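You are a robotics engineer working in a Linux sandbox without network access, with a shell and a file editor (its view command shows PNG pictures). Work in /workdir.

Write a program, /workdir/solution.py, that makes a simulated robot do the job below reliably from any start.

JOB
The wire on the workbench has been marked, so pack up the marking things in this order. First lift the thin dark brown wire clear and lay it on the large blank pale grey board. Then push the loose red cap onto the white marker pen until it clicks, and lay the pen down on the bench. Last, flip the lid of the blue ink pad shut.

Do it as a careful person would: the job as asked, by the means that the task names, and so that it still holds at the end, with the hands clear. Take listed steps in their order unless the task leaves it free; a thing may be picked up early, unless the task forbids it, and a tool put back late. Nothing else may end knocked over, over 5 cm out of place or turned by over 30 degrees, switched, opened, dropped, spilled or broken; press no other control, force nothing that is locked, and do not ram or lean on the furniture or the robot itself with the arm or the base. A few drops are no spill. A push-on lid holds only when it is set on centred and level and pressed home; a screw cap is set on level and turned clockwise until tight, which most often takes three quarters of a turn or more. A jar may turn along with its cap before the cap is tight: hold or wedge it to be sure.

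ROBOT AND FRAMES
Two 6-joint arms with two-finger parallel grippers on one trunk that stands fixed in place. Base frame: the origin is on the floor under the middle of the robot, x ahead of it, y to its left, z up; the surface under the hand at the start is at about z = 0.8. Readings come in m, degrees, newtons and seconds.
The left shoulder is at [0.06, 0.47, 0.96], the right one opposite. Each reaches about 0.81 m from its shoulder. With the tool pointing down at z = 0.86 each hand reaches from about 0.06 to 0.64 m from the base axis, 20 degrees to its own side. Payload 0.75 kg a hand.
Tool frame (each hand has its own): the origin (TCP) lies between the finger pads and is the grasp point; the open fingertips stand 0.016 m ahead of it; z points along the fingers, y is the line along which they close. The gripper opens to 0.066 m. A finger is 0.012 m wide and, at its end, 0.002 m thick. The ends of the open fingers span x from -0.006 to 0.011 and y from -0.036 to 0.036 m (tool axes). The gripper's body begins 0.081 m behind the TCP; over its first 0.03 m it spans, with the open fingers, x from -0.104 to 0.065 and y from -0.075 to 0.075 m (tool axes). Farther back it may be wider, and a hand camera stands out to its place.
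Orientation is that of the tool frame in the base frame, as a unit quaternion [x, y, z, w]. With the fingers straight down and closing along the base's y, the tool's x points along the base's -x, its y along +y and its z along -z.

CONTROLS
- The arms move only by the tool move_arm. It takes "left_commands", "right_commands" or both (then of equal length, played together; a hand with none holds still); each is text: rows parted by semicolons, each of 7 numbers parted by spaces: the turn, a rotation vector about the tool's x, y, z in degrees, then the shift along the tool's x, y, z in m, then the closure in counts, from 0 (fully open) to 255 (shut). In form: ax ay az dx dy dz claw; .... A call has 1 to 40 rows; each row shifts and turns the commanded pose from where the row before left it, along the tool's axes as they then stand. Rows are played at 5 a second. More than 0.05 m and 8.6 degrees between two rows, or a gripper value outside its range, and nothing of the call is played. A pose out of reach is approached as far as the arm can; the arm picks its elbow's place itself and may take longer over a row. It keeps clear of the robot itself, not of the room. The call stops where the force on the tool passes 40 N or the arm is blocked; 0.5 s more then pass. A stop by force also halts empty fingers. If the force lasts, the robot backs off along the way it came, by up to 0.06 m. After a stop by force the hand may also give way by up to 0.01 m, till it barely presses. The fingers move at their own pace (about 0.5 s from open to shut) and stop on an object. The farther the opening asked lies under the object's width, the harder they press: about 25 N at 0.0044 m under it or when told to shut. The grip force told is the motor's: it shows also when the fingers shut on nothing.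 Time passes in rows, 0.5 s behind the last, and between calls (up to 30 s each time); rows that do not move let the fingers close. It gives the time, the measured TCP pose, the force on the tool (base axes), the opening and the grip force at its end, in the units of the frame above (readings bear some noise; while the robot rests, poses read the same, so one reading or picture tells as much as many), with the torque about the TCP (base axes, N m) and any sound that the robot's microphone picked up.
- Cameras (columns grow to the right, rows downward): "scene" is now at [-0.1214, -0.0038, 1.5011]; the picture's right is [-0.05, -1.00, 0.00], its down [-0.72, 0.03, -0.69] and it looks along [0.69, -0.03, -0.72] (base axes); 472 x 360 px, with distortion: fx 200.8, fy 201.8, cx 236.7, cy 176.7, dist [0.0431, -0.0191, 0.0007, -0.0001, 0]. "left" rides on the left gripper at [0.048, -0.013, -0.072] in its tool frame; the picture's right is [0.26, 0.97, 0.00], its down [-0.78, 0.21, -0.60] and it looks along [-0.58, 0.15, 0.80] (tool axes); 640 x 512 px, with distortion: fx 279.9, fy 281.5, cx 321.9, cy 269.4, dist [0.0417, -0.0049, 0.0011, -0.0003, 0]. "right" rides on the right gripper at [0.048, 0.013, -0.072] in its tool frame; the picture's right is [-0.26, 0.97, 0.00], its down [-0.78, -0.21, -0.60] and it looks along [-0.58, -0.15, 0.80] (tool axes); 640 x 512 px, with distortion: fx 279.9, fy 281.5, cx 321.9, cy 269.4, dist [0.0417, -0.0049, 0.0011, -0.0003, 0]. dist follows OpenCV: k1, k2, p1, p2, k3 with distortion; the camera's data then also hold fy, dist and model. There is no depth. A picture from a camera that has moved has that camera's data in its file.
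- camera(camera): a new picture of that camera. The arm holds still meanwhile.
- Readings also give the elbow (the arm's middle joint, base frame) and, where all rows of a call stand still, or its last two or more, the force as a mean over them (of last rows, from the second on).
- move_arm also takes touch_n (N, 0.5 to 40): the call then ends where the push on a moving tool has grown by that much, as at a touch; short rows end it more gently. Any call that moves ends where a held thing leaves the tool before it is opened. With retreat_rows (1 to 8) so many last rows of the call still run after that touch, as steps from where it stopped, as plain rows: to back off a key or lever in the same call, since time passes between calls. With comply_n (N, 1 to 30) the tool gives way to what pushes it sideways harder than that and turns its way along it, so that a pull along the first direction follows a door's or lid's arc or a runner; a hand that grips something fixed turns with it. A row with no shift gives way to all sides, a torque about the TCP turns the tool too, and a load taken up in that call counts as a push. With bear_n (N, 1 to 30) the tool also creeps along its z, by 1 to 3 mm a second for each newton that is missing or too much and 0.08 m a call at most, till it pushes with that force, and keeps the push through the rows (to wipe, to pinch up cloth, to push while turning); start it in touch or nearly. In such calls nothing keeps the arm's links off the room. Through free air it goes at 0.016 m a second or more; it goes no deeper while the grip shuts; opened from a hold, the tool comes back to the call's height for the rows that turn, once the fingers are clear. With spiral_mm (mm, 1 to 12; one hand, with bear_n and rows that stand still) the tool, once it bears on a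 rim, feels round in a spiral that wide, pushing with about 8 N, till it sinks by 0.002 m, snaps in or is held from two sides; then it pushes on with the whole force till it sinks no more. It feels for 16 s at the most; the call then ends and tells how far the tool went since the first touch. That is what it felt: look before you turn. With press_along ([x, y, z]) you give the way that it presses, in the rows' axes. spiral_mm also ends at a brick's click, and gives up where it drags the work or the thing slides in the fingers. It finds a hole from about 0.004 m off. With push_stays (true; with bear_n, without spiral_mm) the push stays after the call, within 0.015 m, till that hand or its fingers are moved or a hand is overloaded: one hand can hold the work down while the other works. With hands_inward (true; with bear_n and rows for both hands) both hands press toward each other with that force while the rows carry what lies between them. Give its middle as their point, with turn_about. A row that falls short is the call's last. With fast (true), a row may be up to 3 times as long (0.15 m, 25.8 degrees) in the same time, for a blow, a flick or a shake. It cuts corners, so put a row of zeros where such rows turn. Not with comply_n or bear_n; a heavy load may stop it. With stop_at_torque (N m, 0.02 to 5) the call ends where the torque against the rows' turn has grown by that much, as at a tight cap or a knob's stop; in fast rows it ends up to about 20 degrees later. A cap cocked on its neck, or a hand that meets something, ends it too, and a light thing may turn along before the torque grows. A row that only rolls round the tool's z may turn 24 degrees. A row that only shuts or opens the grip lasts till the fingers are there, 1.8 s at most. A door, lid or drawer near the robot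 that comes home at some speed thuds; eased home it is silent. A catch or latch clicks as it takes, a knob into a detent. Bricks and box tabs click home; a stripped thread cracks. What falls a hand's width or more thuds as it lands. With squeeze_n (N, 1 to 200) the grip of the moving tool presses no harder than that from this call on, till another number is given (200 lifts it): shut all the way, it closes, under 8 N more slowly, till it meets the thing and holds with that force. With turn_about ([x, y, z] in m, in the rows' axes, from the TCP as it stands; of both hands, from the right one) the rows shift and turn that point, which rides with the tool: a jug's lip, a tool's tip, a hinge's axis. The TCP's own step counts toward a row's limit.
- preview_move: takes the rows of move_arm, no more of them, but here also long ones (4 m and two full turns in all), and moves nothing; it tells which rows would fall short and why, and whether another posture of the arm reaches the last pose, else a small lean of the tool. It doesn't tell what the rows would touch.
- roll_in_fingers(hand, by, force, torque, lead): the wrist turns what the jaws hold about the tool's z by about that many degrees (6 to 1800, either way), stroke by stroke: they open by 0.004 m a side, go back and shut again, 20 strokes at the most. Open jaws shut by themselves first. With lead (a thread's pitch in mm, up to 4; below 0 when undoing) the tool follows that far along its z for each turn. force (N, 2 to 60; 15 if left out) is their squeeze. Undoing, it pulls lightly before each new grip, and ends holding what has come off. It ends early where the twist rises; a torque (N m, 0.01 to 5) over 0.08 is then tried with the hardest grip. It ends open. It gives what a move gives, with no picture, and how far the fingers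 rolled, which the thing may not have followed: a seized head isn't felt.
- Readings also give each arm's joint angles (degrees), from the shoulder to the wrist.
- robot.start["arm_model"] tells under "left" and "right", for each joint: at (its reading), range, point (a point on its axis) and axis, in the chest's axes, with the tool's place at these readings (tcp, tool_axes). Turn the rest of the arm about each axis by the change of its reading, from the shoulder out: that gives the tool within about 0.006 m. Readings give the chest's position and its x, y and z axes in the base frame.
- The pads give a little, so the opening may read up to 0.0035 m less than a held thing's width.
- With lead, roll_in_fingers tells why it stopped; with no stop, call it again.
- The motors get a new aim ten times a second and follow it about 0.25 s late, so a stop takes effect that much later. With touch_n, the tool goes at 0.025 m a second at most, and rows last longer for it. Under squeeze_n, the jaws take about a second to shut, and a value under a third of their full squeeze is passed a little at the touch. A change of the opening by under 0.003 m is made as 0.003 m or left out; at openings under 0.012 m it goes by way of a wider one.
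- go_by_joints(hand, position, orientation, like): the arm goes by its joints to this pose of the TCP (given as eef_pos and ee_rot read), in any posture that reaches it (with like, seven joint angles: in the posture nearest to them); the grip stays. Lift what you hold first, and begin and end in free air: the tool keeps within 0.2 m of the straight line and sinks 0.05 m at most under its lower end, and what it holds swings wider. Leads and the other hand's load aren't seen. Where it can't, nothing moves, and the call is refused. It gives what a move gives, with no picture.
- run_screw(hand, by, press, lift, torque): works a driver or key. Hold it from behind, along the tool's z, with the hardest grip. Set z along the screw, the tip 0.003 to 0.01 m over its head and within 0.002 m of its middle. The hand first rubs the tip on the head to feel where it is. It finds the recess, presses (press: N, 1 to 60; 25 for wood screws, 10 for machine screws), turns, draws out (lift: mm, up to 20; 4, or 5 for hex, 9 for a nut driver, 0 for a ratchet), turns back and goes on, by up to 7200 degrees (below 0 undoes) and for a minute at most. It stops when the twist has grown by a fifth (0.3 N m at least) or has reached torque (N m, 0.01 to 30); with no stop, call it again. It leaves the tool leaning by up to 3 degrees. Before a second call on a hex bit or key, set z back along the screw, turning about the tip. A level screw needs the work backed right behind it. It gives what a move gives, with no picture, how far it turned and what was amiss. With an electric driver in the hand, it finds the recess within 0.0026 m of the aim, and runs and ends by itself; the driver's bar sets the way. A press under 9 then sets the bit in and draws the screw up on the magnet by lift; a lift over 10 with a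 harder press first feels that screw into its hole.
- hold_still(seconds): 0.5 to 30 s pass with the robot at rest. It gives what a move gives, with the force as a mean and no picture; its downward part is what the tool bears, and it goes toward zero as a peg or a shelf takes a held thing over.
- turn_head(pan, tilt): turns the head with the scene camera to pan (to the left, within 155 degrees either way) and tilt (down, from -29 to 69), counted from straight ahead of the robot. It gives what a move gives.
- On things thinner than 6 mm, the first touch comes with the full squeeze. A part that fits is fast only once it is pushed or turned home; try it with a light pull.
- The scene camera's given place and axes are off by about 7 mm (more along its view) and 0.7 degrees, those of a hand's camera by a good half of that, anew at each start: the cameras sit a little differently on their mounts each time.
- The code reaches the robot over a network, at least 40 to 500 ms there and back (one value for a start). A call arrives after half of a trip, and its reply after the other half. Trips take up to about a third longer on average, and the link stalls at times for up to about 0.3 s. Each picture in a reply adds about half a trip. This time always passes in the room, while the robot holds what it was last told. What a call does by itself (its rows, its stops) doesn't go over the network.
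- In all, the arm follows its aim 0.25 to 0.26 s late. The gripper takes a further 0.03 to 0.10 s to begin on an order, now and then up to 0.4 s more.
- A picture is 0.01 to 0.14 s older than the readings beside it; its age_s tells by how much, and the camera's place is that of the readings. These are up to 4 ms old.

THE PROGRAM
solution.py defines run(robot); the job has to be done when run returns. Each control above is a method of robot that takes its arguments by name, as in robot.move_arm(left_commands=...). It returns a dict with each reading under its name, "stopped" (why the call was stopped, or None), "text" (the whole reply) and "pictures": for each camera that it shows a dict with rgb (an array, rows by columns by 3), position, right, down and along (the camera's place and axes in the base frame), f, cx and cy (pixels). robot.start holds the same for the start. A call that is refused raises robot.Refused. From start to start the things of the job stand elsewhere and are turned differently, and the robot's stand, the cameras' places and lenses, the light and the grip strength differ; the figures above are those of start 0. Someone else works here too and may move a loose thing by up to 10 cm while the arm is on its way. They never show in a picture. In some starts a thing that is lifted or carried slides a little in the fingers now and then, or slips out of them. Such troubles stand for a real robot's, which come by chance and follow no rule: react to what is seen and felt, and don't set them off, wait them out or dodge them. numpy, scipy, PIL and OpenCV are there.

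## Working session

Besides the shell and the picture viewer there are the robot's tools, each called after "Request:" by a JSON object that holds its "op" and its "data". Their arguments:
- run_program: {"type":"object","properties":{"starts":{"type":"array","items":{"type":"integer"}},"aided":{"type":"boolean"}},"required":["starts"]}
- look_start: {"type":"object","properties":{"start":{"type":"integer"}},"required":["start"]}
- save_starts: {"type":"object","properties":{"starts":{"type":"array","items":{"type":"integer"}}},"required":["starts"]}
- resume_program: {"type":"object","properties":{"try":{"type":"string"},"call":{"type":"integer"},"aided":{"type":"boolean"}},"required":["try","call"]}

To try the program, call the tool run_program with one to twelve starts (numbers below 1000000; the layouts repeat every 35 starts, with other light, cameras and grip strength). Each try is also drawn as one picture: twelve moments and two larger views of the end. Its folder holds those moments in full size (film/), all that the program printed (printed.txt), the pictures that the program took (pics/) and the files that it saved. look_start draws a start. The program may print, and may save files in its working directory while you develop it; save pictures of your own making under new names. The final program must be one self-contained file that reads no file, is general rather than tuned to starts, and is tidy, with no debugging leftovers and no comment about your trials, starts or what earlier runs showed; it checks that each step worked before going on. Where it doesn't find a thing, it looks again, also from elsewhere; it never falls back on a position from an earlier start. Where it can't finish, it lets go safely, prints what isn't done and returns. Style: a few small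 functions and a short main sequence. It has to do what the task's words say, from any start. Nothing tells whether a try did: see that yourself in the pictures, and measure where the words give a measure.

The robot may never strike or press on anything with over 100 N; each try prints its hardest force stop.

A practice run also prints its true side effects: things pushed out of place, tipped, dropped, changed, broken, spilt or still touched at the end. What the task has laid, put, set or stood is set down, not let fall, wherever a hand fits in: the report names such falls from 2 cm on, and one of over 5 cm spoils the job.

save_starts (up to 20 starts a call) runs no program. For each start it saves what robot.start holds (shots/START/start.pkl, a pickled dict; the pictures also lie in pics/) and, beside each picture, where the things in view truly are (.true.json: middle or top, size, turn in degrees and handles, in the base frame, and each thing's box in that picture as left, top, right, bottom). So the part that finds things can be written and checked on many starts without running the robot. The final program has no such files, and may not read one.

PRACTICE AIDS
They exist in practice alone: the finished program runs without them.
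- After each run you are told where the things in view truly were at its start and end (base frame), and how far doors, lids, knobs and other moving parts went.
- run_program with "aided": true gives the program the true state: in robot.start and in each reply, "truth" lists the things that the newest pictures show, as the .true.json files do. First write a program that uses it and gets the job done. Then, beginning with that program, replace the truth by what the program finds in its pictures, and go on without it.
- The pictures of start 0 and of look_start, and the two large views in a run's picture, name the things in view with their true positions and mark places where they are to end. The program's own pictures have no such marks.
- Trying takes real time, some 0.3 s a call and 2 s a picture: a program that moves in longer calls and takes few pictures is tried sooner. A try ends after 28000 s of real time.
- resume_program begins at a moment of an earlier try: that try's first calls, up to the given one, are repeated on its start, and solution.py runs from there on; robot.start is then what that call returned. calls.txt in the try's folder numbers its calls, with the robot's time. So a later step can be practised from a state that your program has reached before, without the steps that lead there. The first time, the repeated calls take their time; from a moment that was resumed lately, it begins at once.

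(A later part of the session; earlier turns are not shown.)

```bash
cd /workdir; ls runs/047_start331 runs/047_start331/pics runs/047_start331/film | head -90; head -50 runs/047_start331/calls.txt | cut -c1-200
```

```text
runs/047_start331:
calls.txt
film
film.png
pics
printed.txt
solution.py

runs/047_start331/film:
00_0s.png
01_15s.png
02_41s.png
03_52s.png
04_62s.png
05_74s.png
06_98s.png
07_119s.png
08_141s.png
09_158s.png
10_191s.png
11_213s.png

runs/047_start331/pics:
000_left.json
000_left.png
000_right.json
000_right.png
000_scene.json
000_scene.png
004_right.json
004_right.png
008_left.json
008_left.png
010_scene.json
010_scene.png
012_scene.json
012_scene.png
015_left.json
015_left.png
019_left.json
019_left.png
033_scene.json
033_scene.png
047_scene.json
047_scene.png
048_scene.json
048_scene.png
050_scene.json
050_scene.png
052_left.json
052_left.png
056_left.json
056_left.png
066_scene.json
066_scene.png
069_right.json
069_right.png
072_right.json
072_right.png
085_left.json
085_left.png
086_right.json
086_right.png
097_left.json
097_left.png
098_right.json
098_right.png
101_left.json
101_left.png
102_right.json
102_right.png
106_left.json
106_left.png
107_right.json
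107_right.png
113_left.json
113_left.png
114_right.json
114_right.png
126_scene.json
126_scene.png
127_right.json
127_right.png
145_right.json
145_right.png
150_scene.json
150_scene.png
152_right.json
152_right.png
155_right.json
1 1.1 s turn_head
2 3.5 s go_by_joints
3 4.8 s go_by_joints
4 4.9 s camera
5 6.9 s go_by_joints
6 8.8 s go_by_joints
7 8.9 s camera
8 10.9 s go_by_joints
9 11.0 s camera
10 15.1 s move_arm
11 15.2 s camera
12 18.0 s go_by_joints
13 19.0 s move_arm
14 19.1 s camera
15 21.4 s move_arm
16 22.2 s move_arm
17 22.3 s camera
18 24.0 s move_arm
19 25.5 s move_arm
20 26.3 s move_arm
21 28.1 s move_arm
22 30.0 s move_arm
23 31.8 s move_arm
24 32.6 s move_arm
25 33.6 s move_arm
26 36.9 s move_arm
27 41.1 s move_arm
28 41.2 s camera
29 46.8 s move_arm
30 47.8 s move_arm
31 49.6 s move_arm
32 51.4 s move_arm
33 52.3 s move_arm
34 53.6 s move_arm
35 54.6 s move_arm
36 56.2 s move_arm
37 57.7 s move_arm
38 59.8 s go_by_joints
39 59.9 s camera
40 62.2 s camera
41 63.6 s move_arm
42 63.7 s camera
43 66.2 s go_by_joints
44 66.3 s camera
45 68.2 s move_arm
46 69.0 s move_arm
47 69.1 s camera
48 70.8 s move_arm
49 71.6 s move_arm
50 72.4 s move_arm
```

```bash
cd /workdir; python3 - <<'EOF'
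from PIL import Image
d='runs/047_start331/'
fs=[d+'pics/012_scene.png',d+'pics/033_scene.png',d+'pics/047_scene.png',d+'pics/015_left.png',d+'pics/019_left.png',d+'film/03_52s.png']
W=Image.new('RGB',(3*640,2*500))
for i,f in enumerate(fs):
    im=Image.open(f).convert('RGB').resize((640,500)); W.paste(im,((i%3)*640,(i//3)*500))
W.save('/tmp/m.png')
EOF
```

```text
(no output)
```

View /tmp/m.png

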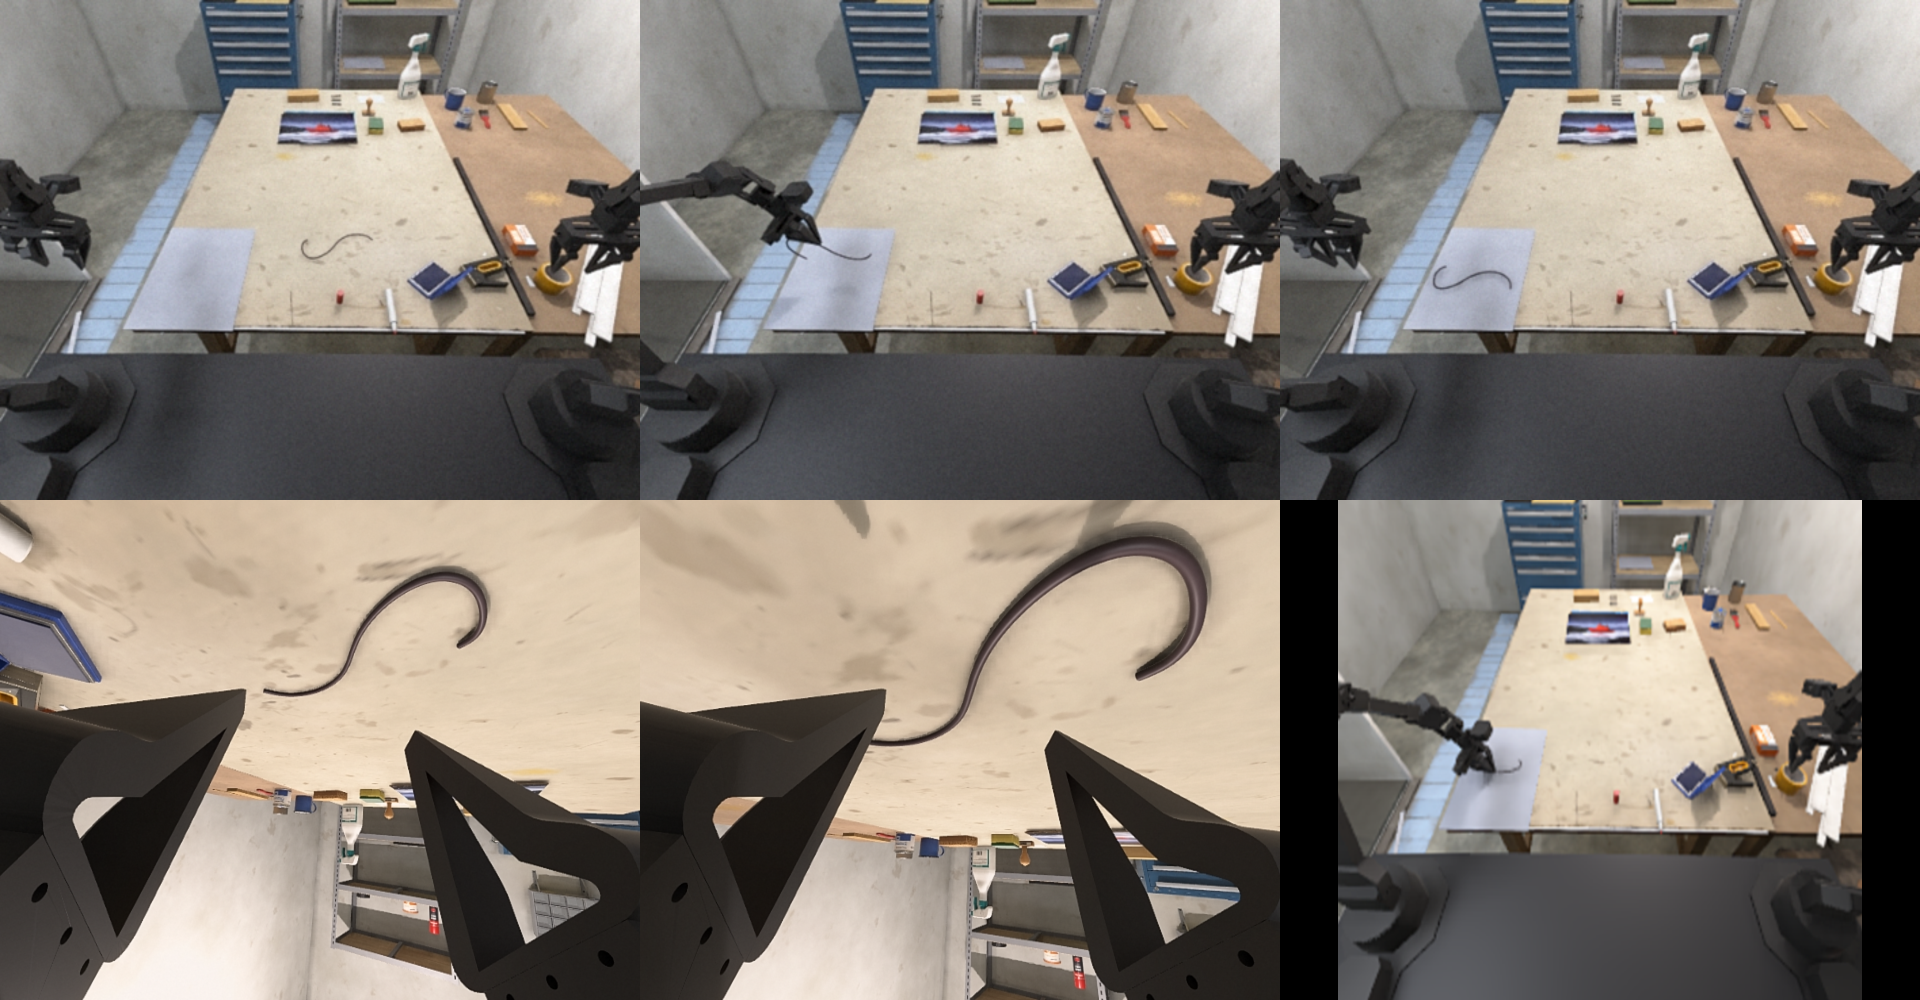

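Request:
{"op": "run_program", "data": {"starts": [339,340,341,342,343,344,345,346,347,348,349,350]}}

```text
start 339: the program ran to its end; ended at 237 s after 168 calls; force stops 1, the hardest at 40 N; side effects: none; picture: runs/048_start339/film.png
truly, at the start (base frame, m): brown wire middle [0.524, -0.032, 0.803]; blank backing board middle [0.62, 0.275, 0.801], turned 39.0 degrees; marker pen middle [0.299, -0.18, 0.809], turned -90.0 degrees; ink pad lid middle [0.618, -0.298, 0.84], turned to 110.1 degrees (shut 0.0, open 179.0); marker cap middle [0.33, -0.05, 0.82], turned -90.0 degrees; staple gun middle [0.426, -0.466, 0.811], turned -73.0 degrees; staple gun lever middle [0.382, -0.468, 0.811], turned to -0.0 degrees (shut 0.0, open 26.0); staple magazine middle [0.462, -0.486, 0.811], slid to 0.0003 (shut 0.0, open 0.09); ink pad middle [0.573, -0.329, 0.807], turned -55.0 degrees; board offcut middle [0.493, -0.483, 0.801], turned -90.0 degrees; magazine catch middle [0.456, -0.529, 0.811], turned to -0.0 degrees (shut 0.0, open 28.0); board offcut middle [0.419, -0.593, 0.776], turned -90.0 degrees; packing tape roll middle [0.411, -0.638, 0.799], turned -90.0 degrees; moulding chip middle [0.458, -0.625, 0.777], turned -90.0 degrees
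truly, at the end (base frame, m): brown wire middle [0.62, 0.244, 0.806]; blank backing board middle [0.625, 0.268, 0.801], turned 39.0 degrees; marker pen middle [0.323, -0.175, 0.809], turned -90.0 degrees; ink pad lid middle [0.563, -0.334, 0.814], turned to -0.0 degrees (shut 0.0, open 179.0); staple gun lever middle [0.382, -0.468, 0.811], turned to -0.0 degrees (shut 0.0, open 26.0); staple gun middle [0.426, -0.466, 0.811], turned -73.0 degrees; magazine catch middle [0.456, -0.529, 0.811], turned to -0.0 degrees (shut 0.0, open 28.0); staple magazine middle [0.462, -0.486, 0.811], slid to 0.0003 (shut 0.0, open 0.09); packing tape roll middle [0.411, -0.638, 0.799], turned -90.0 degrees; board offcut middle [0.419, -0.593, 0.776], turned -90.0 degrees; board offcut middle [0.493, -0.483, 0.801], turned -90.0 degrees; staple box middle [0.563, -0.618, 0.789], turned 179.0 degrees; marker cap middle [0.269, -0.175, 0.809], turned 90.0 degrees; ink pad middle [0.563, -0.334, 0.807], turned -53.0 degrees; foam board strip middle [0.463, -0.773, 0.777], turned -37.0 degrees; foam board strip middle [0.457, -0.789, 0.782], turned -37.0 degrees
truly, parts that move: ink pad lid turns from 0 (shut) to 179 (open) degrees: 110.1 at the start, -0 to 113.1 on the way, -0 at the end; staple gun lever turns from 0 (shut) to 26 (open) degrees: -0 at the start, -0 to -0 on the way, -0 at the end; staple magazine slides from 0 (shut) to 90 (open) mm: 0.3 at the start, 0.3 to 0.3 on the way, 0.3 at the end; magazine catch turns from 0 (shut) to 28 (open) degrees: -0 at the start, -0 to -0 on the way, -0 at the end

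start 340: the program ran to its end; ended at 233 s after 165 calls; force stops 0; side effects: none; picture: runs/048_start340/film.png
truly, at the start (base frame, m): brown wire middle [0.524, -0.032, 0.803]; blank backing board middle [0.531, 0.279, 0.801], turned -30.0 degrees; marker pen middle [0.299, -0.18, 0.809], turned -90.0 degrees; ink pad lid middle [0.492, -0.141, 0.84], turned to 110.1 degrees (shut 0.0, open 179.0); marker cap middle [0.33, -0.05, 0.82], turned -90.0 degrees; ink pad middle [0.439, -0.154, 0.807], turned -76.0 degrees; staple gun middle [0.426, -0.466, 0.811], turned -73.0 degrees; staple gun lever middle [0.382, -0.468, 0.811], turned to -0.0 degrees (shut 0.0, open 26.0); staple magazine middle [0.462, -0.486, 0.811], slid to 0.0003 (shut 0.0, open 0.09); board offcut middle [0.493, -0.483, 0.801], turned -90.0 degrees; magazine catch middle [0.456, -0.529, 0.811], turned to -0.0 degrees (shut 0.0, open 28.0); board offcut middle [0.419, -0.593, 0.776], turned -90.0 degrees; packing tape roll middle [0.411, -0.638, 0.799], turned -90.0 degrees; moulding chip middle [0.458, -0.625, 0.777], turned -90.0 degrees; moulding length middle [0.665, -0.549, 0.782], turned -1.0 degrees; staple box middle [0.563, -0.618, 0.789], turned 179.0 degrees
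truly, at the end (base frame, m): brown wire middle [0.513, 0.286, 0.806]; blank backing board middle [0.53, 0.279, 0.801], turned -30.0 degrees; marker pen middle [0.313, -0.178, 0.809], turned -90.0 degrees; ink pad lid middle [0.492, -0.141, 0.84], turned to 110.1 degrees (shut 0.0, open 179.0); staple gun lever middle [0.382, -0.468, 0.811], turned to -0.0 degrees (shut 0.0, open 26.0); staple gun middle [0.426, -0.466, 0.811], turned -73.0 degrees; magazine catch middle [0.456, -0.529, 0.811], turned to -0.0 degrees (shut 0.0, open 28.0); staple magazine middle [0.462, -0.486, 0.811], slid to 0.0003 (shut 0.0, open 0.09); packing tape roll middle [0.411, -0.638, 0.799], turned -90.0 degrees; board offcut middle [0.419, -0.593, 0.776], turned -90.0 degrees; board offcut middle [0.493, -0.483, 0.801], turned -90.0 degrees; staple box middle [0.563, -0.618, 0.789], turned 179.0 degrees; marker cap middle [0.259, -0.178, 0.809], turned 90.0 degrees; foam board strip middle [0.463, -0.773, 0.777], turned -37.0 degrees; foam board strip middle [0.457, -0.789, 0.782], turned -37.0 degrees; foam board strip middle [0.422, -0.81, 0.782], turned -37.0 degrees
truly, parts that move: ink pad lid turns from 0 (shut) to 179 (open) degrees: 110.1 at the start, 110.1 to 110.1 on the way, 110.1 at the end; staple gun lever turns from 0 (shut) to 26 (open) degrees: -0 at the start, -0 to -0 on the way, -0 at the end; staple magazine slides from 0 (shut) to 90 (open) mm: 0.3 at the start, 0.3 to 0.3 on the way, 0.3 at the end; magazine catch turns from 0 (shut) to 28 (open) degrees: -0 at the start, -0 to -0 on the way, -0 at the end
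Stopped: the hand doesn't get to the ink pad. Not done: shutting the ink pad.

start 341: the program ran to its end; ended at 259 s after 162 calls; force stops 0; side effects: none; picture: runs/048_start341/film.png
truly, at the start (base frame, m): brown wire middle [0.524, -0.082, 0.803]; blank backing board middle [0.417, 0.235, 0.801], turned 169.0 degrees; marker pen middle [0.299, -0.23, 0.809], turned -90.0 degrees; ink pad lid middle [0.364, -0.253, 0.84], turned to 110.1 degrees (shut 0.0, open 179.0); marker cap middle [0.33, -0.1, 0.82], turned -90.0 degrees; ink pad middle [0.418, -0.247, 0.807], turned 96.0 degrees; staple gun middle [0.426, -0.516, 0.811], turned -73.0 degrees; staple gun lever middle [0.382, -0.518, 0.811], turned to -0.0 degrees (shut 0.0, open 26.0); staple magazine middle [0.462, -0.536, 0.811], slid to 0.0003 (shut 0.0, open 0.09); magazine catch middle [0.456, -0.579, 0.811], turned to -0.0 degrees (shut 0.0, open 28.0)
truly, at the end (base frame, m): brown wire middle [0.411, 0.232, 0.806]; blank backing board middle [0.417, 0.237, 0.801], turned 169.0 degrees; marker pen middle [0.3, -0.2, 0.809], turned -76.0 degrees; ink pad lid middle [0.419, -0.247, 0.814], turned to -0.0 degrees (shut 0.0, open 179.0); staple gun lever middle [0.382, -0.518, 0.811], turned to -0.0 degrees (shut 0.0, open 26.0); staple gun middle [0.426, -0.516, 0.811], turned -73.0 degrees; staple magazine middle [0.462, -0.536, 0.811], slid to 0.0003 (shut 0.0, open 0.09); magazine catch middle [0.456, -0.579, 0.811], turned to -0.0 degrees (shut 0.0, open 28.0); board offcut middle [0.493, -0.533, 0.801], turned -90.0 degrees; board offcut middle [0.419, -0.643, 0.776], turned -90.0 degrees; packing tape roll middle [0.411, -0.688, 0.799], turned -90.0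 degrees; marker cap middle [0.247, -0.213, 0.809], turned 104.0 degrees; ink pad middle [0.419, -0.247, 0.807], turned 97.0 degrees; staple box middle [0.563, -0.668, 0.789], turned 179.0 degrees; foam board strip middle [0.463, -0.823, 0.777], turned -37.0 degrees; foam board strip middle [0.457, -0.839, 0.782], turned -37.0 degrees
truly, parts that move: ink pad lid turns from 0 (shut) to 179 (open) degrees: 110.1 at the start, -0 to 110.1 on the way, -0 at the end; staple gun lever turns from 0 (shut) to 26 (open) degrees: -0 at the start, -0 to -0 on the way, -0 at the end; staple magazine slides from 0 (shut) to 90 (open) mm: 0.3 at the start, 0.3 to 0.3 on the way, 0.3 at the end; magazine catch turns from 0 (shut) to 28 (open) degrees: -0 at the start, -0 to -0 on the way, -0 at the end

start 342: the program ran to its end; ended at 213 s after 169 calls; force stops 0; side effects: none; picture: runs/048_start342/film.png
truly, at the start (base frame, m): brown wire middle [0.524, -0.032, 0.803]; blank backing board middle [0.562, 0.227, 0.801], turned -172.0 degrees; marker pen middle [0.299, -0.18, 0.809], turned -90.0 degrees; ink pad lid middle [0.446, -0.288, 0.84], turned to 110.1 degrees (shut 0.0, open 179.0); marker cap middle [0.33, -0.05, 0.82], turned -90.0 degrees; ink pad middle [0.454, -0.234, 0.807], turned 172.0 degrees; staple gun middle [0.426, -0.466, 0.811], turned -73.0 degrees; staple gun lever middle [0.382, -0.468, 0.811], turned to -0.0 degrees (shut 0.0, open 26.0); staple magazine middle [0.462, -0.486, 0.811], slid to 0.0003 (shut 0.0, open 0.09); magazine catch middle [0.456, -0.529, 0.811], turned to -0.0 degrees (shut 0.0, open 28.0); board offcut middle [0.419, -0.593, 0.776], turned -90.0 degrees; packing tape roll middle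 [0.411, -0.638, 0.799], turned -90.0 degrees; moulding chip middle [0.458, -0.625, 0.777], turned -90.0 degrees
truly, at the end (base frame, m): brown wire middle [0.546, 0.231, 0.806]; blank backing board middle [0.56, 0.232, 0.801], turned -172.0 degrees; marker pen middle [0.318, -0.174, 0.809], turned -90.0 degrees; ink pad lid middle [0.454, -0.233, 0.814], turned to -0.0 degrees (shut 0.0, open 179.0); staple gun lever middle [0.382, -0.468, 0.811], turned to -0.0 degrees (shut 0.0, open 26.0); staple gun middle [0.426, -0.466, 0.811], turned -73.0 degrees; magazine catch middle [0.456, -0.529, 0.811], turned to -0.0 degrees (shut 0.0, open 28.0); staple magazine middle [0.462, -0.486, 0.811], slid to 0.0003 (shut 0.0, open 0.09); packing tape roll middle [0.411, -0.638, 0.799], turned -90.0 degrees; board offcut middle [0.419, -0.593, 0.776], turned -90.0 degrees; board offcut middle [0.493, -0.483, 0.801], turned -90.0 degrees; ink pad middle [0.454, -0.233, 0.807], turned 172.0 degrees; staple box middle [0.563, -0.618, 0.789], turned 179.0 degrees; marker cap middle [0.264, -0.174, 0.809], turned 90.0 degrees; foam board strip middle [0.463, -0.773, 0.777], turned -37.0 degrees; foam board strip middle [0.457, -0.789, 0.782], turned -37.0 degrees
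truly, parts that move: ink pad lid turns from 0 (shut) to 179 (open) degrees: 110.1 at the start, -0 to 110.1 on the way, -0 at the end; staple gun lever turns from 0 (shut) to 26 (open) degrees: -0 at the start, -0 to -0 on the way, -0 at the end; staple magazine slides from 0 (shut) to 90 (open) mm: 0.3 at the start, 0.3 to 0.3 on the way, 0.3 at the end; magazine catch turns from 0 (shut) to 28 (open) degrees: -0 at the start, -0 to -0 on the way, -0 at the end

start 343: the program ran to its end; ended at 253 s after 190 calls; force stops 0; side effects: none; picture: runs/048_start343/film.png
truly, at the start (base frame, m): brown wire middle [0.524, -0.032, 0.803]; blank backing board middle [0.613, 0.284, 0.801], turned -117.0 degrees; marker pen middle [0.299, -0.18, 0.809], turned -90.0 degrees; ink pad lid middle [0.534, -0.268, 0.84], turned to 110.1 degrees (shut 0.0, open 179.0); marker cap middle [0.33, -0.05, 0.82], turned -90.0 degrees; ink pad middle [0.512, -0.218, 0.807], turned -157.0 degrees; staple gun middle [0.426, -0.466, 0.811], turned -73.0 degrees; staple gun lever middle [0.382, -0.468, 0.811], turned to -0.0 degrees (shut 0.0, open 26.0); magazine catch middle [0.456, -0.529, 0.811], turned to -0.0 degrees (shut 0.0, open 28.0); board offcut middle [0.419, -0.593, 0.776], turned -90.0 degrees
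truly, at the end (base frame, m): brown wire middle [0.601, 0.291, 0.806]; blank backing board middle [0.621, 0.282, 0.801], turned -116.0 degrees; marker pen middle [0.323, -0.178, 0.809], turned -90.0 degrees; ink pad lid middle [0.512, -0.217, 0.814], turned to -0.0 degrees (shut 0.0, open 179.0); staple gun lever middle [0.382, -0.468, 0.811], turned to -0.0 degrees (shut 0.0, open 26.0); staple gun middle [0.426, -0.466, 0.811], turned -73.0 degrees; magazine catch middle [0.456, -0.529, 0.811], turned to -0.0 degrees (shut 0.0, open 28.0); staple magazine middle [0.462, -0.486, 0.811], slid to 0.0003 (shut 0.0, open 0.09); packing tape roll middle [0.411, -0.638, 0.799], turned -90.0 degrees; board offcut middle [0.419, -0.593, 0.776], turned -90.0 degrees; board offcut middle [0.493, -0.483, 0.801], turned -90.0 degrees; marker cap middle [0.269, -0.178, 0.809], turned 90.0 degrees; staple box middle [0.563, -0.618, 0.789], turned 179.0 degrees; foam board strip middle [0.463, -0.773, 0.777], turned -37.0 degrees; foam board strip middle [0.457, -0.789, 0.782], turned -37.0 degrees; foam board strip middle [0.422, -0.81, 0.782], turned -37.0 degrees
truly, parts that move: ink pad lid turns from 0 (shut) to 179 (open) degrees: 110.1 at the start, -0 to 110.1 on the way, -0 at the end; staple gun lever turns from 0 (shut) to 26 (open) degrees: -0 at the start, -0 to -0 on the way, -0 at the end; magazine catch turns from 0 (shut) to 28 (open) degrees: -0 at the start, -0 to -0 on the way, -0 at the end; staple magazine slides from 0 (shut) to 90 (open) mm: 0.3 at the start, 0.3 to 0.3 on the way, 0.3 at the end

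start 344: the program ran to its end; ended at 218 s after 158 calls; force stops 0; side effects: none; picture: runs/048_start344/film.png
truly, at the start (base frame, m): brown wire middle [0.524, -0.032, 0.803]; blank backing board middle [0.557, 0.303, 0.801], turned -54.0 degrees; marker pen middle [0.299, -0.18, 0.809], turned -90.0 degrees; ink pad lid middle [0.491, -0.351, 0.84], turned to 110.1 degrees (shut 0.0, open 179.0); marker cap middle [0.33, -0.05, 0.82], turned -90.0 degrees; staple gun lever middle [0.382, -0.468, 0.811], turned to -0.0 degrees (shut 0.0, open 26.0); staple gun middle [0.426, -0.466, 0.811], turned -73.0 degrees; magazine catch middle [0.456, -0.529, 0.811], turned to -0.0 degrees (shut 0.0, open 28.0); board offcut middle [0.493, -0.483, 0.801], turned -90.0 degrees; ink pad middle [0.545, -0.356, 0.807], turned 85.0 degrees; board offcut middle [0.419, -0.593, 0.776], turned -90.0 degrees; packing tape roll middle [0.411, -0.638, 0.799], turned -90.0 degrees; moulding chip middle [0.458, -0.625, 0.777], turned -90.0 degrees; staple box middle [0.563, -0.618, 0.789], turned 179.0 degrees
truly, at the end (base frame, m): brown wire middle [0.548, 0.32, 0.806]; blank backing board middle [0.556, 0.304, 0.801], turned -54.0 degrees; marker pen middle [0.327, -0.179, 0.809], turned -90.0 degrees; ink pad lid middle [0.545, -0.357, 0.814], turned to -0.0 degrees (shut 0.0, open 179.0); staple gun lever middle [0.382, -0.468, 0.811], turned to -0.0 degrees (shut 0.0, open 26.0); staple gun middle [0.426, -0.466, 0.811], turned -73.0 degrees; magazine catch middle [0.456, -0.529, 0.811], turned to -0.0 degrees (shut 0.0, open 28.0); staple magazine middle [0.462, -0.486, 0.811], slid to 0.0003 (shut 0.0, open 0.09); packing tape roll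 middle [0.411, -0.638, 0.799], turned -90.0 degrees; board offcut middle [0.419, -0.593, 0.776], turned -90.0 degrees; board offcut middle [0.493, -0.483, 0.801], turned -90.0 degrees; ink pad middle [0.545, -0.357, 0.807], turned 85.0 degrees; staple box middle [0.563, -0.618, 0.789], turned 179.0 degrees; marker cap middle [0.273, -0.179, 0.809], turned 90.0 degrees; foam board strip middle [0.463, -0.773, 0.777], turned -37.0 degrees; foam board strip middle [0.457, -0.789, 0.782], turned -37.0 degrees
truly, parts that move: ink pad lid turns from 0 (shut) to 179 (open) degrees: 110.1 at the start, -0 to 110.1 on the way, -0 at the end; staple gun lever turns from 0 (shut) to 26 (open) degrees: -0 at the start, -0 to -0 on the way, -0 at the end; magazine catch turns from 0 (shut) to 28 (open) degrees: -0 at the start, -0 to -0 on the way, -0 at the end; staple magazine slides from 0 (shut) to 90 (open) mm: 0.3 at the start, 0.3 to 0.3 on the way, 0.3 at the end

start 345: the program ran to its end; ended at 207 s after 163 calls; force stops 0; side effects: none; picture: runs/048_start345/film.png
truly, at the start (base frame, m): brown wire middle [0.524, -0.032, 0.803]; blank backing board middle [0.443, 0.31, 0.801], turned -55.0 degrees; marker pen middle [0.299, -0.18, 0.809], turned -90.0 degrees; ink pad lid middle [0.559, -0.402, 0.84], turned to 110.1 degrees (shut 0.0, open 179.0); marker cap middle [0.33, -0.05, 0.82], turned -90.0 degrees; staple gun lever middle [0.382, -0.468, 0.811], turned to -0.0 degrees (shut 0.0, open 26.0); staple gun middle [0.426, -0.466, 0.811], turned -73.0 degrees; staple magazine middle [0.462, -0.486, 0.811], slid to 0.0003 (shut 0.0, open 0.09); magazine catch middle [0.456, -0.529, 0.811], turned to -0.0 degrees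 (shut 0.0, open 28.0); board offcut middle [0.493, -0.483, 0.801], turned -90.0 degrees; ink pad middle [0.579, -0.351, 0.807], turned 159.0 degrees; board offcut middle [0.419, -0.593, 0.776], turned -90.0 degrees; packing tape roll middle [0.411, -0.638, 0.799], turned -90.0 degrees; moulding chip middle [0.458, -0.625, 0.777], turned -90.0 degrees; staple box middle [0.563, -0.618, 0.789], turned 179.0 degrees; moulding length middle [0.665, -0.549, 0.782], turned -1.0 degrees
truly, at the end (base frame, m): brown wire middle [0.436, 0.316, 0.806]; blank backing board middle [0.444, 0.31, 0.801], turned -55.0 degrees; marker pen middle [0.322, -0.177, 0.809], turned -90.0 degrees; ink pad lid middle [0.579, -0.349, 0.814], turned to -0.0 degrees (shut 0.0, open 179.0); staple gun lever middle [0.382, -0.468, 0.811], turned to -0.0 degrees (shut 0.0, open 26.0); staple gun middle [0.426, -0.466, 0.811], turned -73.0 degrees; magazine catch middle [0.456, -0.529, 0.811], turned to -0.0 degrees (shut 0.0, open 28.0); staple magazine middle [0.462, -0.486, 0.811], slid to 0.0003 (shut 0.0, open 0.09); packing tape roll middle [0.411, -0.638, 0.799], turned -90.0 degrees; board offcut middle [0.419, -0.593, 0.776], turned -90.0 degrees; board offcut middle [0.493, -0.483, 0.801], turned -90.0 degrees; staple box middle [0.563, -0.618, 0.789], turned 179.0 degrees; marker cap middle [0.268, -0.177, 0.809], turned 90.0 degrees; ink pad middle [0.579, -0.349, 0.807], turned 159.0 degrees; foam board strip middle [0.463, -0.773, 0.777], turned -37.0 degrees; foam board strip middle [0.457, -0.789, 0.782], turned -37.0 degrees
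truly, parts that move: ink pad lid turns from 0 (shut) to 179 (open) degrees: 110.1 at the start, -0 to 110.1 on the way, -0 at the end; staple gun lever turns from 0 (shut) to 26 (open) degrees: -0 at the start, -0 to -0 on the way, -0 at the end; staple magazine slides from 0 (shut) to 90 (open) mm: 0.3 at the start, 0.3 to 0.3 on the way, 0.3 at the end; magazine catch turns from 0 (shut) to 28 (open) degrees: -0 at the start, -0 to -0 on the way, -0 at the end

start 346: the program ran to its end; ended at 236 s after 170 calls; force stops 0; side effects: none; picture: runs/048_start346/film.png
truly, at the start (base frame, m): brown wire middle [0.524, 0.018, 0.803]; blank backing board middle [0.636, 0.311, 0.801], turned -130.0 degrees; marker pen middle [0.299, -0.13, 0.809], turned -90.0 degrees; ink pad lid middle [0.481, -0.133, 0.84], turned to 110.1 degrees (shut 0.0, open 179.0); marker cap middle [0.33, 0.0, 0.82], turned -90.0 degrees; ink pad middle [0.517, -0.173, 0.807], turned 42.0 degrees; staple gun middle [0.426, -0.416, 0.811], turned -73.0 degrees; staple gun lever middle [0.382, -0.418, 0.811], turned to -0.0 degrees (shut 0.0, open 26.0); magazine catch middle [0.456, -0.479, 0.811], turned to -0.0 degrees (shut 0.0, open 28.0); board offcut middle [0.419, -0.543, 0.776], turned -90.0 degrees
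truly, at the end (base frame, m): brown wire middle [0.641, 0.3, 0.806]; blank backing board middle [0.641, 0.306, 0.801], turned -129.0 degrees; marker pen middle [0.323, -0.131, 0.809], turned -90.0 degrees; ink pad lid middle [0.519, -0.176, 0.814], turned to -0.0 degrees (shut 0.0, open 179.0); staple gun lever middle [0.382, -0.418, 0.811], turned to -0.0 degrees (shut 0.0, open 26.0); staple gun middle [0.426, -0.416, 0.811], turned -73.0 degrees; packing tape roll middle [0.411, -0.588, 0.799], turned -90.0 degrees; magazine catch middle [0.456, -0.479, 0.811], turned to -0.0 degrees (shut 0.0, open 28.0); staple magazine middle [0.462, -0.436, 0.811], slid to 0.0003 (shut 0.0, open 0.09); board offcut middle [0.419, -0.543, 0.776], turned -90.0 degrees; board offcut middle [0.493, -0.433, 0.801], turned -90.0 degrees; staple box middle [0.563, -0.568, 0.789], turned 179.0 degrees; foam board strip middle [0.463, -0.723, 0.777], turned -37.0 degrees; foam board strip middle [0.422, -0.76, 0.782], turned -37.0 degrees; foam board strip middle [0.457, -0.739, 0.782], turned -37.0 degrees; foam board strip middle [0.443, -0.758, 0.777], turned -37.0 degrees
truly, parts that move: ink pad lid turns from 0 (shut) to 179 (open) degrees: 110.1 at the start, -0 to 110.1 on the way, -0 at the end; staple gun lever turns from 0 (shut) to 26 (open) degrees: -0 at the start, -0 to -0 on the way, -0 at the end; magazine catch turns from 0 (shut) to 28 (open) degrees: -0 at the start, -0 to -0 on the way, -0 at the end; staple magazine slides from 0 (shut) to 90 (open) mm: 0.3 at the start, 0.3 to 0.3 on the way, 0.3 at the end

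start 347: the program ran to its end; ended at 267 s after 165 calls; force stops 0; side effects: none; picture: runs/048_start347/film.png
truly, at the start (base frame, m): brown wire middle [0.574, -0.082, 0.803]; blank backing board middle [0.471, 0.191, 0.801], turned -82.0 degrees; marker pen middle [0.349, -0.23, 0.809], turned -90.0 degrees; ink pad lid middle [0.403, -0.406, 0.84], turned to 110.1 degrees (shut 0.0, open 179.0); marker cap middle [0.38, -0.1, 0.82], turned -90.0 degrees; ink pad middle [0.416, -0.353, 0.807], turned 166.0 degrees; staple gun lever middle [0.432, -0.518, 0.811], turned to -0.0 degrees (shut 0.0, open 26.0); staple gun middle [0.476, -0.516, 0.811], turned -73.0 degrees; staple magazine middle [0.512, -0.536, 0.811], slid to 0.0003 (shut 0.0, open 0.09); magazine catch middle [0.506, -0.579, 0.811], turned to -0.0 degrees (shut 0.0, open 28.0); board offcut middle [0.543, -0.533, 0.801], turned -90.0 degrees; packing tape roll middle [0.461, -0.688, 0.799], turned -90.0 degrees
truly, at the end (base frame, m): brown wire middle [0.458, 0.201, 0.806]; blank backing board middle [0.466, 0.19, 0.801], turned -82.0 degrees; marker pen middle [0.376, -0.231, 0.809], turned -90.0 degrees; ink pad lid middle [0.416, -0.351, 0.814], turned to -0.0 degrees (shut 0.0, open 179.0); staple gun lever middle [0.432, -0.518, 0.811], turned to -0.0 degrees (shut 0.0, open 26.0); staple gun middle [0.476, -0.516, 0.811], turned -73.0 degrees; ink pad middle [0.416, -0.351, 0.807], turned 166.0 degrees; staple magazine middle [0.512, -0.536, 0.811], slid to 0.0003 (shut 0.0, open 0.09); magazine catch middle [0.506, -0.579, 0.811], turned to -0.0 degrees (shut 0.0, open 28.0); board offcut middle [0.469, -0.643, 0.776], turned -90.0 degrees;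 marker cap middle [0.322, -0.231, 0.809], turned 90.0 degrees; board offcut middle [0.543, -0.533, 0.801], turned -90.0 degrees; packing tape roll middle [0.461, -0.688, 0.799], turned -90.0 degrees; moulding chip middle [0.508, -0.675, 0.777], turned -90.0 degrees; board offcut middle [0.137, -0.745, 0.701], turned -90.0 degrees; staple box middle [0.613, -0.668, 0.789], turned 179.0 degrees
truly, parts that move: ink pad lid turns from 0 (shut) to 179 (open) degrees: 110.1 at the start, -0 to 110.1 on the way, -0 at the end; staple gun lever turns from 0 (shut) to 26 (open) degrees: -0 at the start, -0 to -0 on the way, -0 at the end; staple magazine slides from 0 (shut) to 90 (open) mm: 0.3 at the start, 0.3 to 0.3 on the way, 0.3 at the end; magazine catch turns from 0 (shut) to 28 (open) degrees: -0 at the start, -0 to -0 on the way, -0 at the end

start 348: the program ran to its end; ended at 221 s after 159 calls; force stops 2, the hardest at 40 N; side effects: none; picture: runs/048_start348/film.png
truly, at the start (base frame, m): brown wire middle [0.524, -0.082, 0.803]; blank backing board middle [0.55, 0.233, 0.801], turned 23.0 degrees; marker pen middle [0.299, -0.23, 0.809], turned -90.0 degrees; ink pad lid middle [0.634, -0.298, 0.84], turned to 110.1 degrees (shut 0.0, open 179.0); marker cap middle [0.33, -0.1, 0.82], turned -90.0 degrees; staple gun middle [0.426, -0.516, 0.811], turned -73.0 degrees; ink pad middle [0.584, -0.275, 0.807], turned -114.0 degrees; staple gun lever middle [0.382, -0.518, 0.811], turned to -0.0 degrees (shut 0.0, open 26.0)
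truly, at the end (base frame, m): brown wire middle [0.55, 0.227, 0.806]; blank backing board middle [0.55, 0.233, 0.801], turned 23.0 degrees; marker pen middle [0.33, -0.228, 0.809], turned -89.0 degrees; ink pad lid middle [0.576, -0.277, 0.814], turned to -0.0 degrees (shut 0.0, open 179.0); staple gun lever middle [0.382, -0.518, 0.811], turned to -0.0 degrees (shut 0.0, open 26.0); staple gun middle [0.426, -0.516, 0.811], turned -73.0 degrees; staple magazine middle [0.462, -0.536, 0.811], slid to 0.0003 (shut 0.0, open 0.09); magazine catch middle [0.456, -0.579, 0.811], turned to -0.0 degrees (shut 0.0, open 28.0); board offcut middle [0.493, -0.533, 0.801], turned -90.0 degrees; board offcut middle [0.419, -0.643, 0.776], turned -90.0 degrees; packing tape roll middle [0.411, -0.688, 0.799], turned -90.0 degrees; marker cap middle [0.276, -0.229, 0.809], turned 91.0 degrees; moulding chip middle [0.458, -0.675, 0.777], turned -90.0 degrees; staple box middle [0.563, -0.668, 0.789], turned 179.0 degrees; ink pad middle [0.576, -0.277, 0.807], turned -115.0 degrees; foam board strip middle [0.463, -0.823, 0.777], turned -37.0 degrees
truly, parts that move: ink pad lid turns from 0 (shut) to 179 (open) degrees: 110.1 at the start, -0 to 110.1 on the way, -0 at the end; staple gun lever turns from 0 (shut) to 26 (open) degrees: -0 at the start, -0 to -0 on the way, -0 at the end; staple magazine slides from 0 (shut) to 90 (open) mm: 0.3 at the start, 0.3 to 0.3 on the way, 0.3 at the end; magazine catch turns from 0 (shut) to 28 (open) degrees: -0 at the start, -0 to -0 on the way, -0 at the end

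start 349: the program ran to its end; ended at 213 s after 170 calls; force stops 0; side effects: none; picture: runs/048_start349/film.png
truly, at the start (base frame, m): brown wire middle [0.524, -0.032, 0.803]; blank backing board middle [0.42, 0.299, 0.801], turned 94.0 degrees; marker pen middle [0.299, -0.18, 0.809], turned -90.0 degrees; ink pad lid middle [0.454, -0.242, 0.84], turned to 110.1 degrees (shut 0.0, open 179.0); marker cap middle [0.33, -0.05, 0.82], turned -90.0 degrees; ink pad middle [0.454, -0.297, 0.807], turned 0.0 degrees; staple gun middle [0.426, -0.466, 0.811], turned -73.0 degrees; staple gun lever middle [0.382, -0.468, 0.811], turned to -0.0 degrees (shut 0.0, open 26.0); staple magazine middle [0.462, -0.486, 0.811], slid to 0.0003 (shut 0.0, open 0.09); magazine catch middle [0.456, -0.529, 0.811], turned to -0.0 degrees (shut 0.0, open 28.0)
truly, at the end (base frame, m): brown wire middle [0.422, 0.312, 0.806]; blank backing board middle [0.421, 0.299, 0.801], turned 94.0 degrees; marker pen middle [0.325, -0.176, 0.809], turned -91.0 degrees; ink pad lid middle [0.452, -0.299, 0.814], turned to -0.0 degrees (shut 0.0, open 179.0); staple gun lever middle [0.382, -0.468, 0.811], turned to -0.0 degrees (shut 0.0, open 26.0); staple gun middle [0.426, -0.466, 0.811], turned -73.0 degrees; magazine catch middle [0.456, -0.529, 0.811], turned to -0.0 degrees (shut 0.0, open 28.0); staple magazine middle [0.462, -0.486, 0.811], slid to 0.0003 (shut 0.0, open 0.09); packing tape roll middle [0.411, -0.638, 0.799], turned -90.0 degrees; board offcut middle [0.419, -0.593, 0.776], turned -90.0 degrees; board offcut middle [0.493, -0.483, 0.801], turned -90.0 degrees; ink pad middle [0.452, -0.299, 0.807], turned 0.0 degrees; staple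 box middle [0.563, -0.618, 0.789], turned 179.0 degrees; marker cap middle [0.271, -0.175, 0.809], turned 89.0 degrees; foam board strip middle [0.463, -0.773, 0.777], turned -37.0 degrees; foam board strip middle [0.457, -0.789, 0.782], turned -37.0 degrees
truly, parts that move: ink pad lid turns from 0 (shut) to 179 (open) degrees: 110.1 at the start, -0 to 110.1 on the way, -0 at the end; staple gun lever turns from 0 (shut) to 26 (open) degrees: -0 at the start, -0 to -0 on the way, -0 at the end; staple magazine slides from 0 (shut) to 90 (open) mm: 0.3 at the start, 0.3 to 0.3 on the way, 0.3 at the end; magazine catch turns from 0 (shut) to 28 (open) degrees: -0 at the start, -0 to -0 on the way, -0 at the end

start 350: the program ran to its end; ended at 226 s after 174 calls; force stops 0; side effects: none; picture: runs/048_start350/film.png
truly, at the start (base frame, m): brown wire middle [0.524, -0.032, 0.803]; blank backing board middle [0.574, 0.27, 0.801], turned 164.0 degrees; marker pen middle [0.299, -0.18, 0.809], turned -90.0 degrees; ink pad lid middle [0.427, -0.219, 0.84], turned to 110.1 degrees (shut 0.0, open 179.0); marker cap middle [0.33, -0.05, 0.82], turned -90.0 degrees; ink pad middle [0.426, -0.274, 0.807], turned -1.0 degrees; staple gun middle [0.426, -0.466, 0.811], turned -73.0 degrees; staple gun lever middle [0.382, -0.468, 0.811], turned to -0.0 degrees (shut 0.0, open 26.0); magazine catch middle [0.456, -0.529, 0.811], turned to -0.0 degrees (shut 0.0, open 28.0)
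truly, at the end (base frame, m): brown wire middle [0.548, 0.285, 0.806]; blank backing board middle [0.573, 0.275, 0.801], turned 164.0 degrees; marker pen middle [0.319, -0.165, 0.809], turned -89.0 degrees; ink pad lid middle [0.424, -0.276, 0.814], turned to -0.0 degrees (shut 0.0, open 179.0); staple gun lever middle [0.382, -0.468, 0.811], turned to -0.0 degrees (shut 0.0, open 26.0); staple gun middle [0.426, -0.466, 0.811], turned -73.0 degrees; magazine catch middle [0.456, -0.529, 0.811], turned to -0.0 degrees (shut 0.0, open 28.0); staple magazine middle [0.462, -0.486, 0.811], slid to 0.0003 (shut 0.0, open 0.09); packing tape roll middle [0.411, -0.638, 0.799], turned -90.0 degrees; board offcut middle [0.419, -0.593, 0.776], turned -90.0 degrees; board offcut middle [0.493, -0.483, 0.801], turned -90.0 degrees; ink pad middle [0.424, -0.276, 0.807], turned -1.0 degrees; staple box middle [0.563, -0.618, 0.789], turned 179.0 degrees; marker cap middle [0.265, -0.165, 0.809], turned 91.0 degrees; foam board strip middle [0.463, -0.773, 0.777], turned -37.0 degrees; foam board strip middle [0.457, -0.789, 0.782], turned -37.0 degrees
truly, parts that move: ink pad lid turns from 0 (shut) to 179 (open) degrees: 110.1 at the start, -0 to 110.1 on the way, -0 at the end; staple gun lever turns from 0 (shut) to 26 (open) degrees: -0 at the start, -0 to -0 on the way, -0 at the end; magazine catch turns from 0 (shut) to 28 (open) degrees: -0 at the start, -0 to -0 on the way, -0 at the end; staple magazine slides from 0 (shut) to 90 (open) mm: 0.3 at the start, 0.3 to 0.3 on the way, 0.3 at the end
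```

```bash
cd /workdir; ls runs/048_start340/pics | grep png | tail -32 | tr '\n' ' '; python3 - <<'EOF'
from PIL import Image, ImageDraw
import glob,os
fs=sorted(glob.glob('runs/048_start340/pics/*.png'))[-20:]
W=Image.new('RGB',(5*400,4*320))
for i,f in enumerate(fs):
    im=Image.open(f).convert('RGB').resize((400,320)); ImageDraw.Draw(im).text((4,4),os.path.basename(f),fill=(255,0,0)); W.paste(im,((i%5)*400,(i//5)*320))
W.save('/tmp/m.png')
EOF
grep -n -i "stop" runs/048_start339/calls.txt runs/048_start348/calls.txt; ls dev
```

```text
053_scene.png 055_left.png 057_left.png 065_scene.png 068_right.png 071_right.png 084_left.png 085_right.png 097_left.png 098_right.png 100_left.png 101_right.png 106_left.png 107_right.png 113_left.png 114_right.png 126_scene.png 127_right.png 148_right.png 152_scene.png 154_right.png 156_right.png 159_right.png 164_right.png 166_right.png 170_right.png 174_right.png 176_right.png 180_right.png 184_right.png 186_right.png 190_right.png __pycache__
allspots.py
boardset.py
build.py
data.py
ends.py
exp.py
extra.txt
extremes.py
fallback_017.py
fallback_034.py
fallback_044.py
fallback_047.py
faults.txt
faulty.py
final.py
fing.py
full.py
lib.py
lidexp.py
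lidonly.py
m.png
m2.png
main.py
mkstate.py
mont.py
pnp0.py
replay.py
spy.py
st51.pkl
summ.py
t_117.py
t_323.py
t_323b.py
t_allsight.py
t_back.py
t_board.py
t_board2.py
t_board3.py
t_clear.py
t_col.py
t_cp.py
t_deck.py
t_dims.py
t_end.py
t_end2.py
t_felt.py
t_felt2.py
t_find.py
t_fing2.py
t_fing3.py
t_gap.py
t_head.py
t_hp.py
t_jit.py
t_lay.py
t_lay2.py
t_lying.py
t_marg.py
t_near.py
t_pad.py
t_pad2.py
t_padmask.py
t_pen2.py
t_pert.py
t_plan.py
t_r2.py
t_s2.py
t_sat.py
t_seq.py
t_show.py
t_shut.py
t_sight.py
t_skew.py
t_stuck.py
t_touch.py
t_w2.py
t_w3.py
t_whole.py
t_wire.py
viz.py
```

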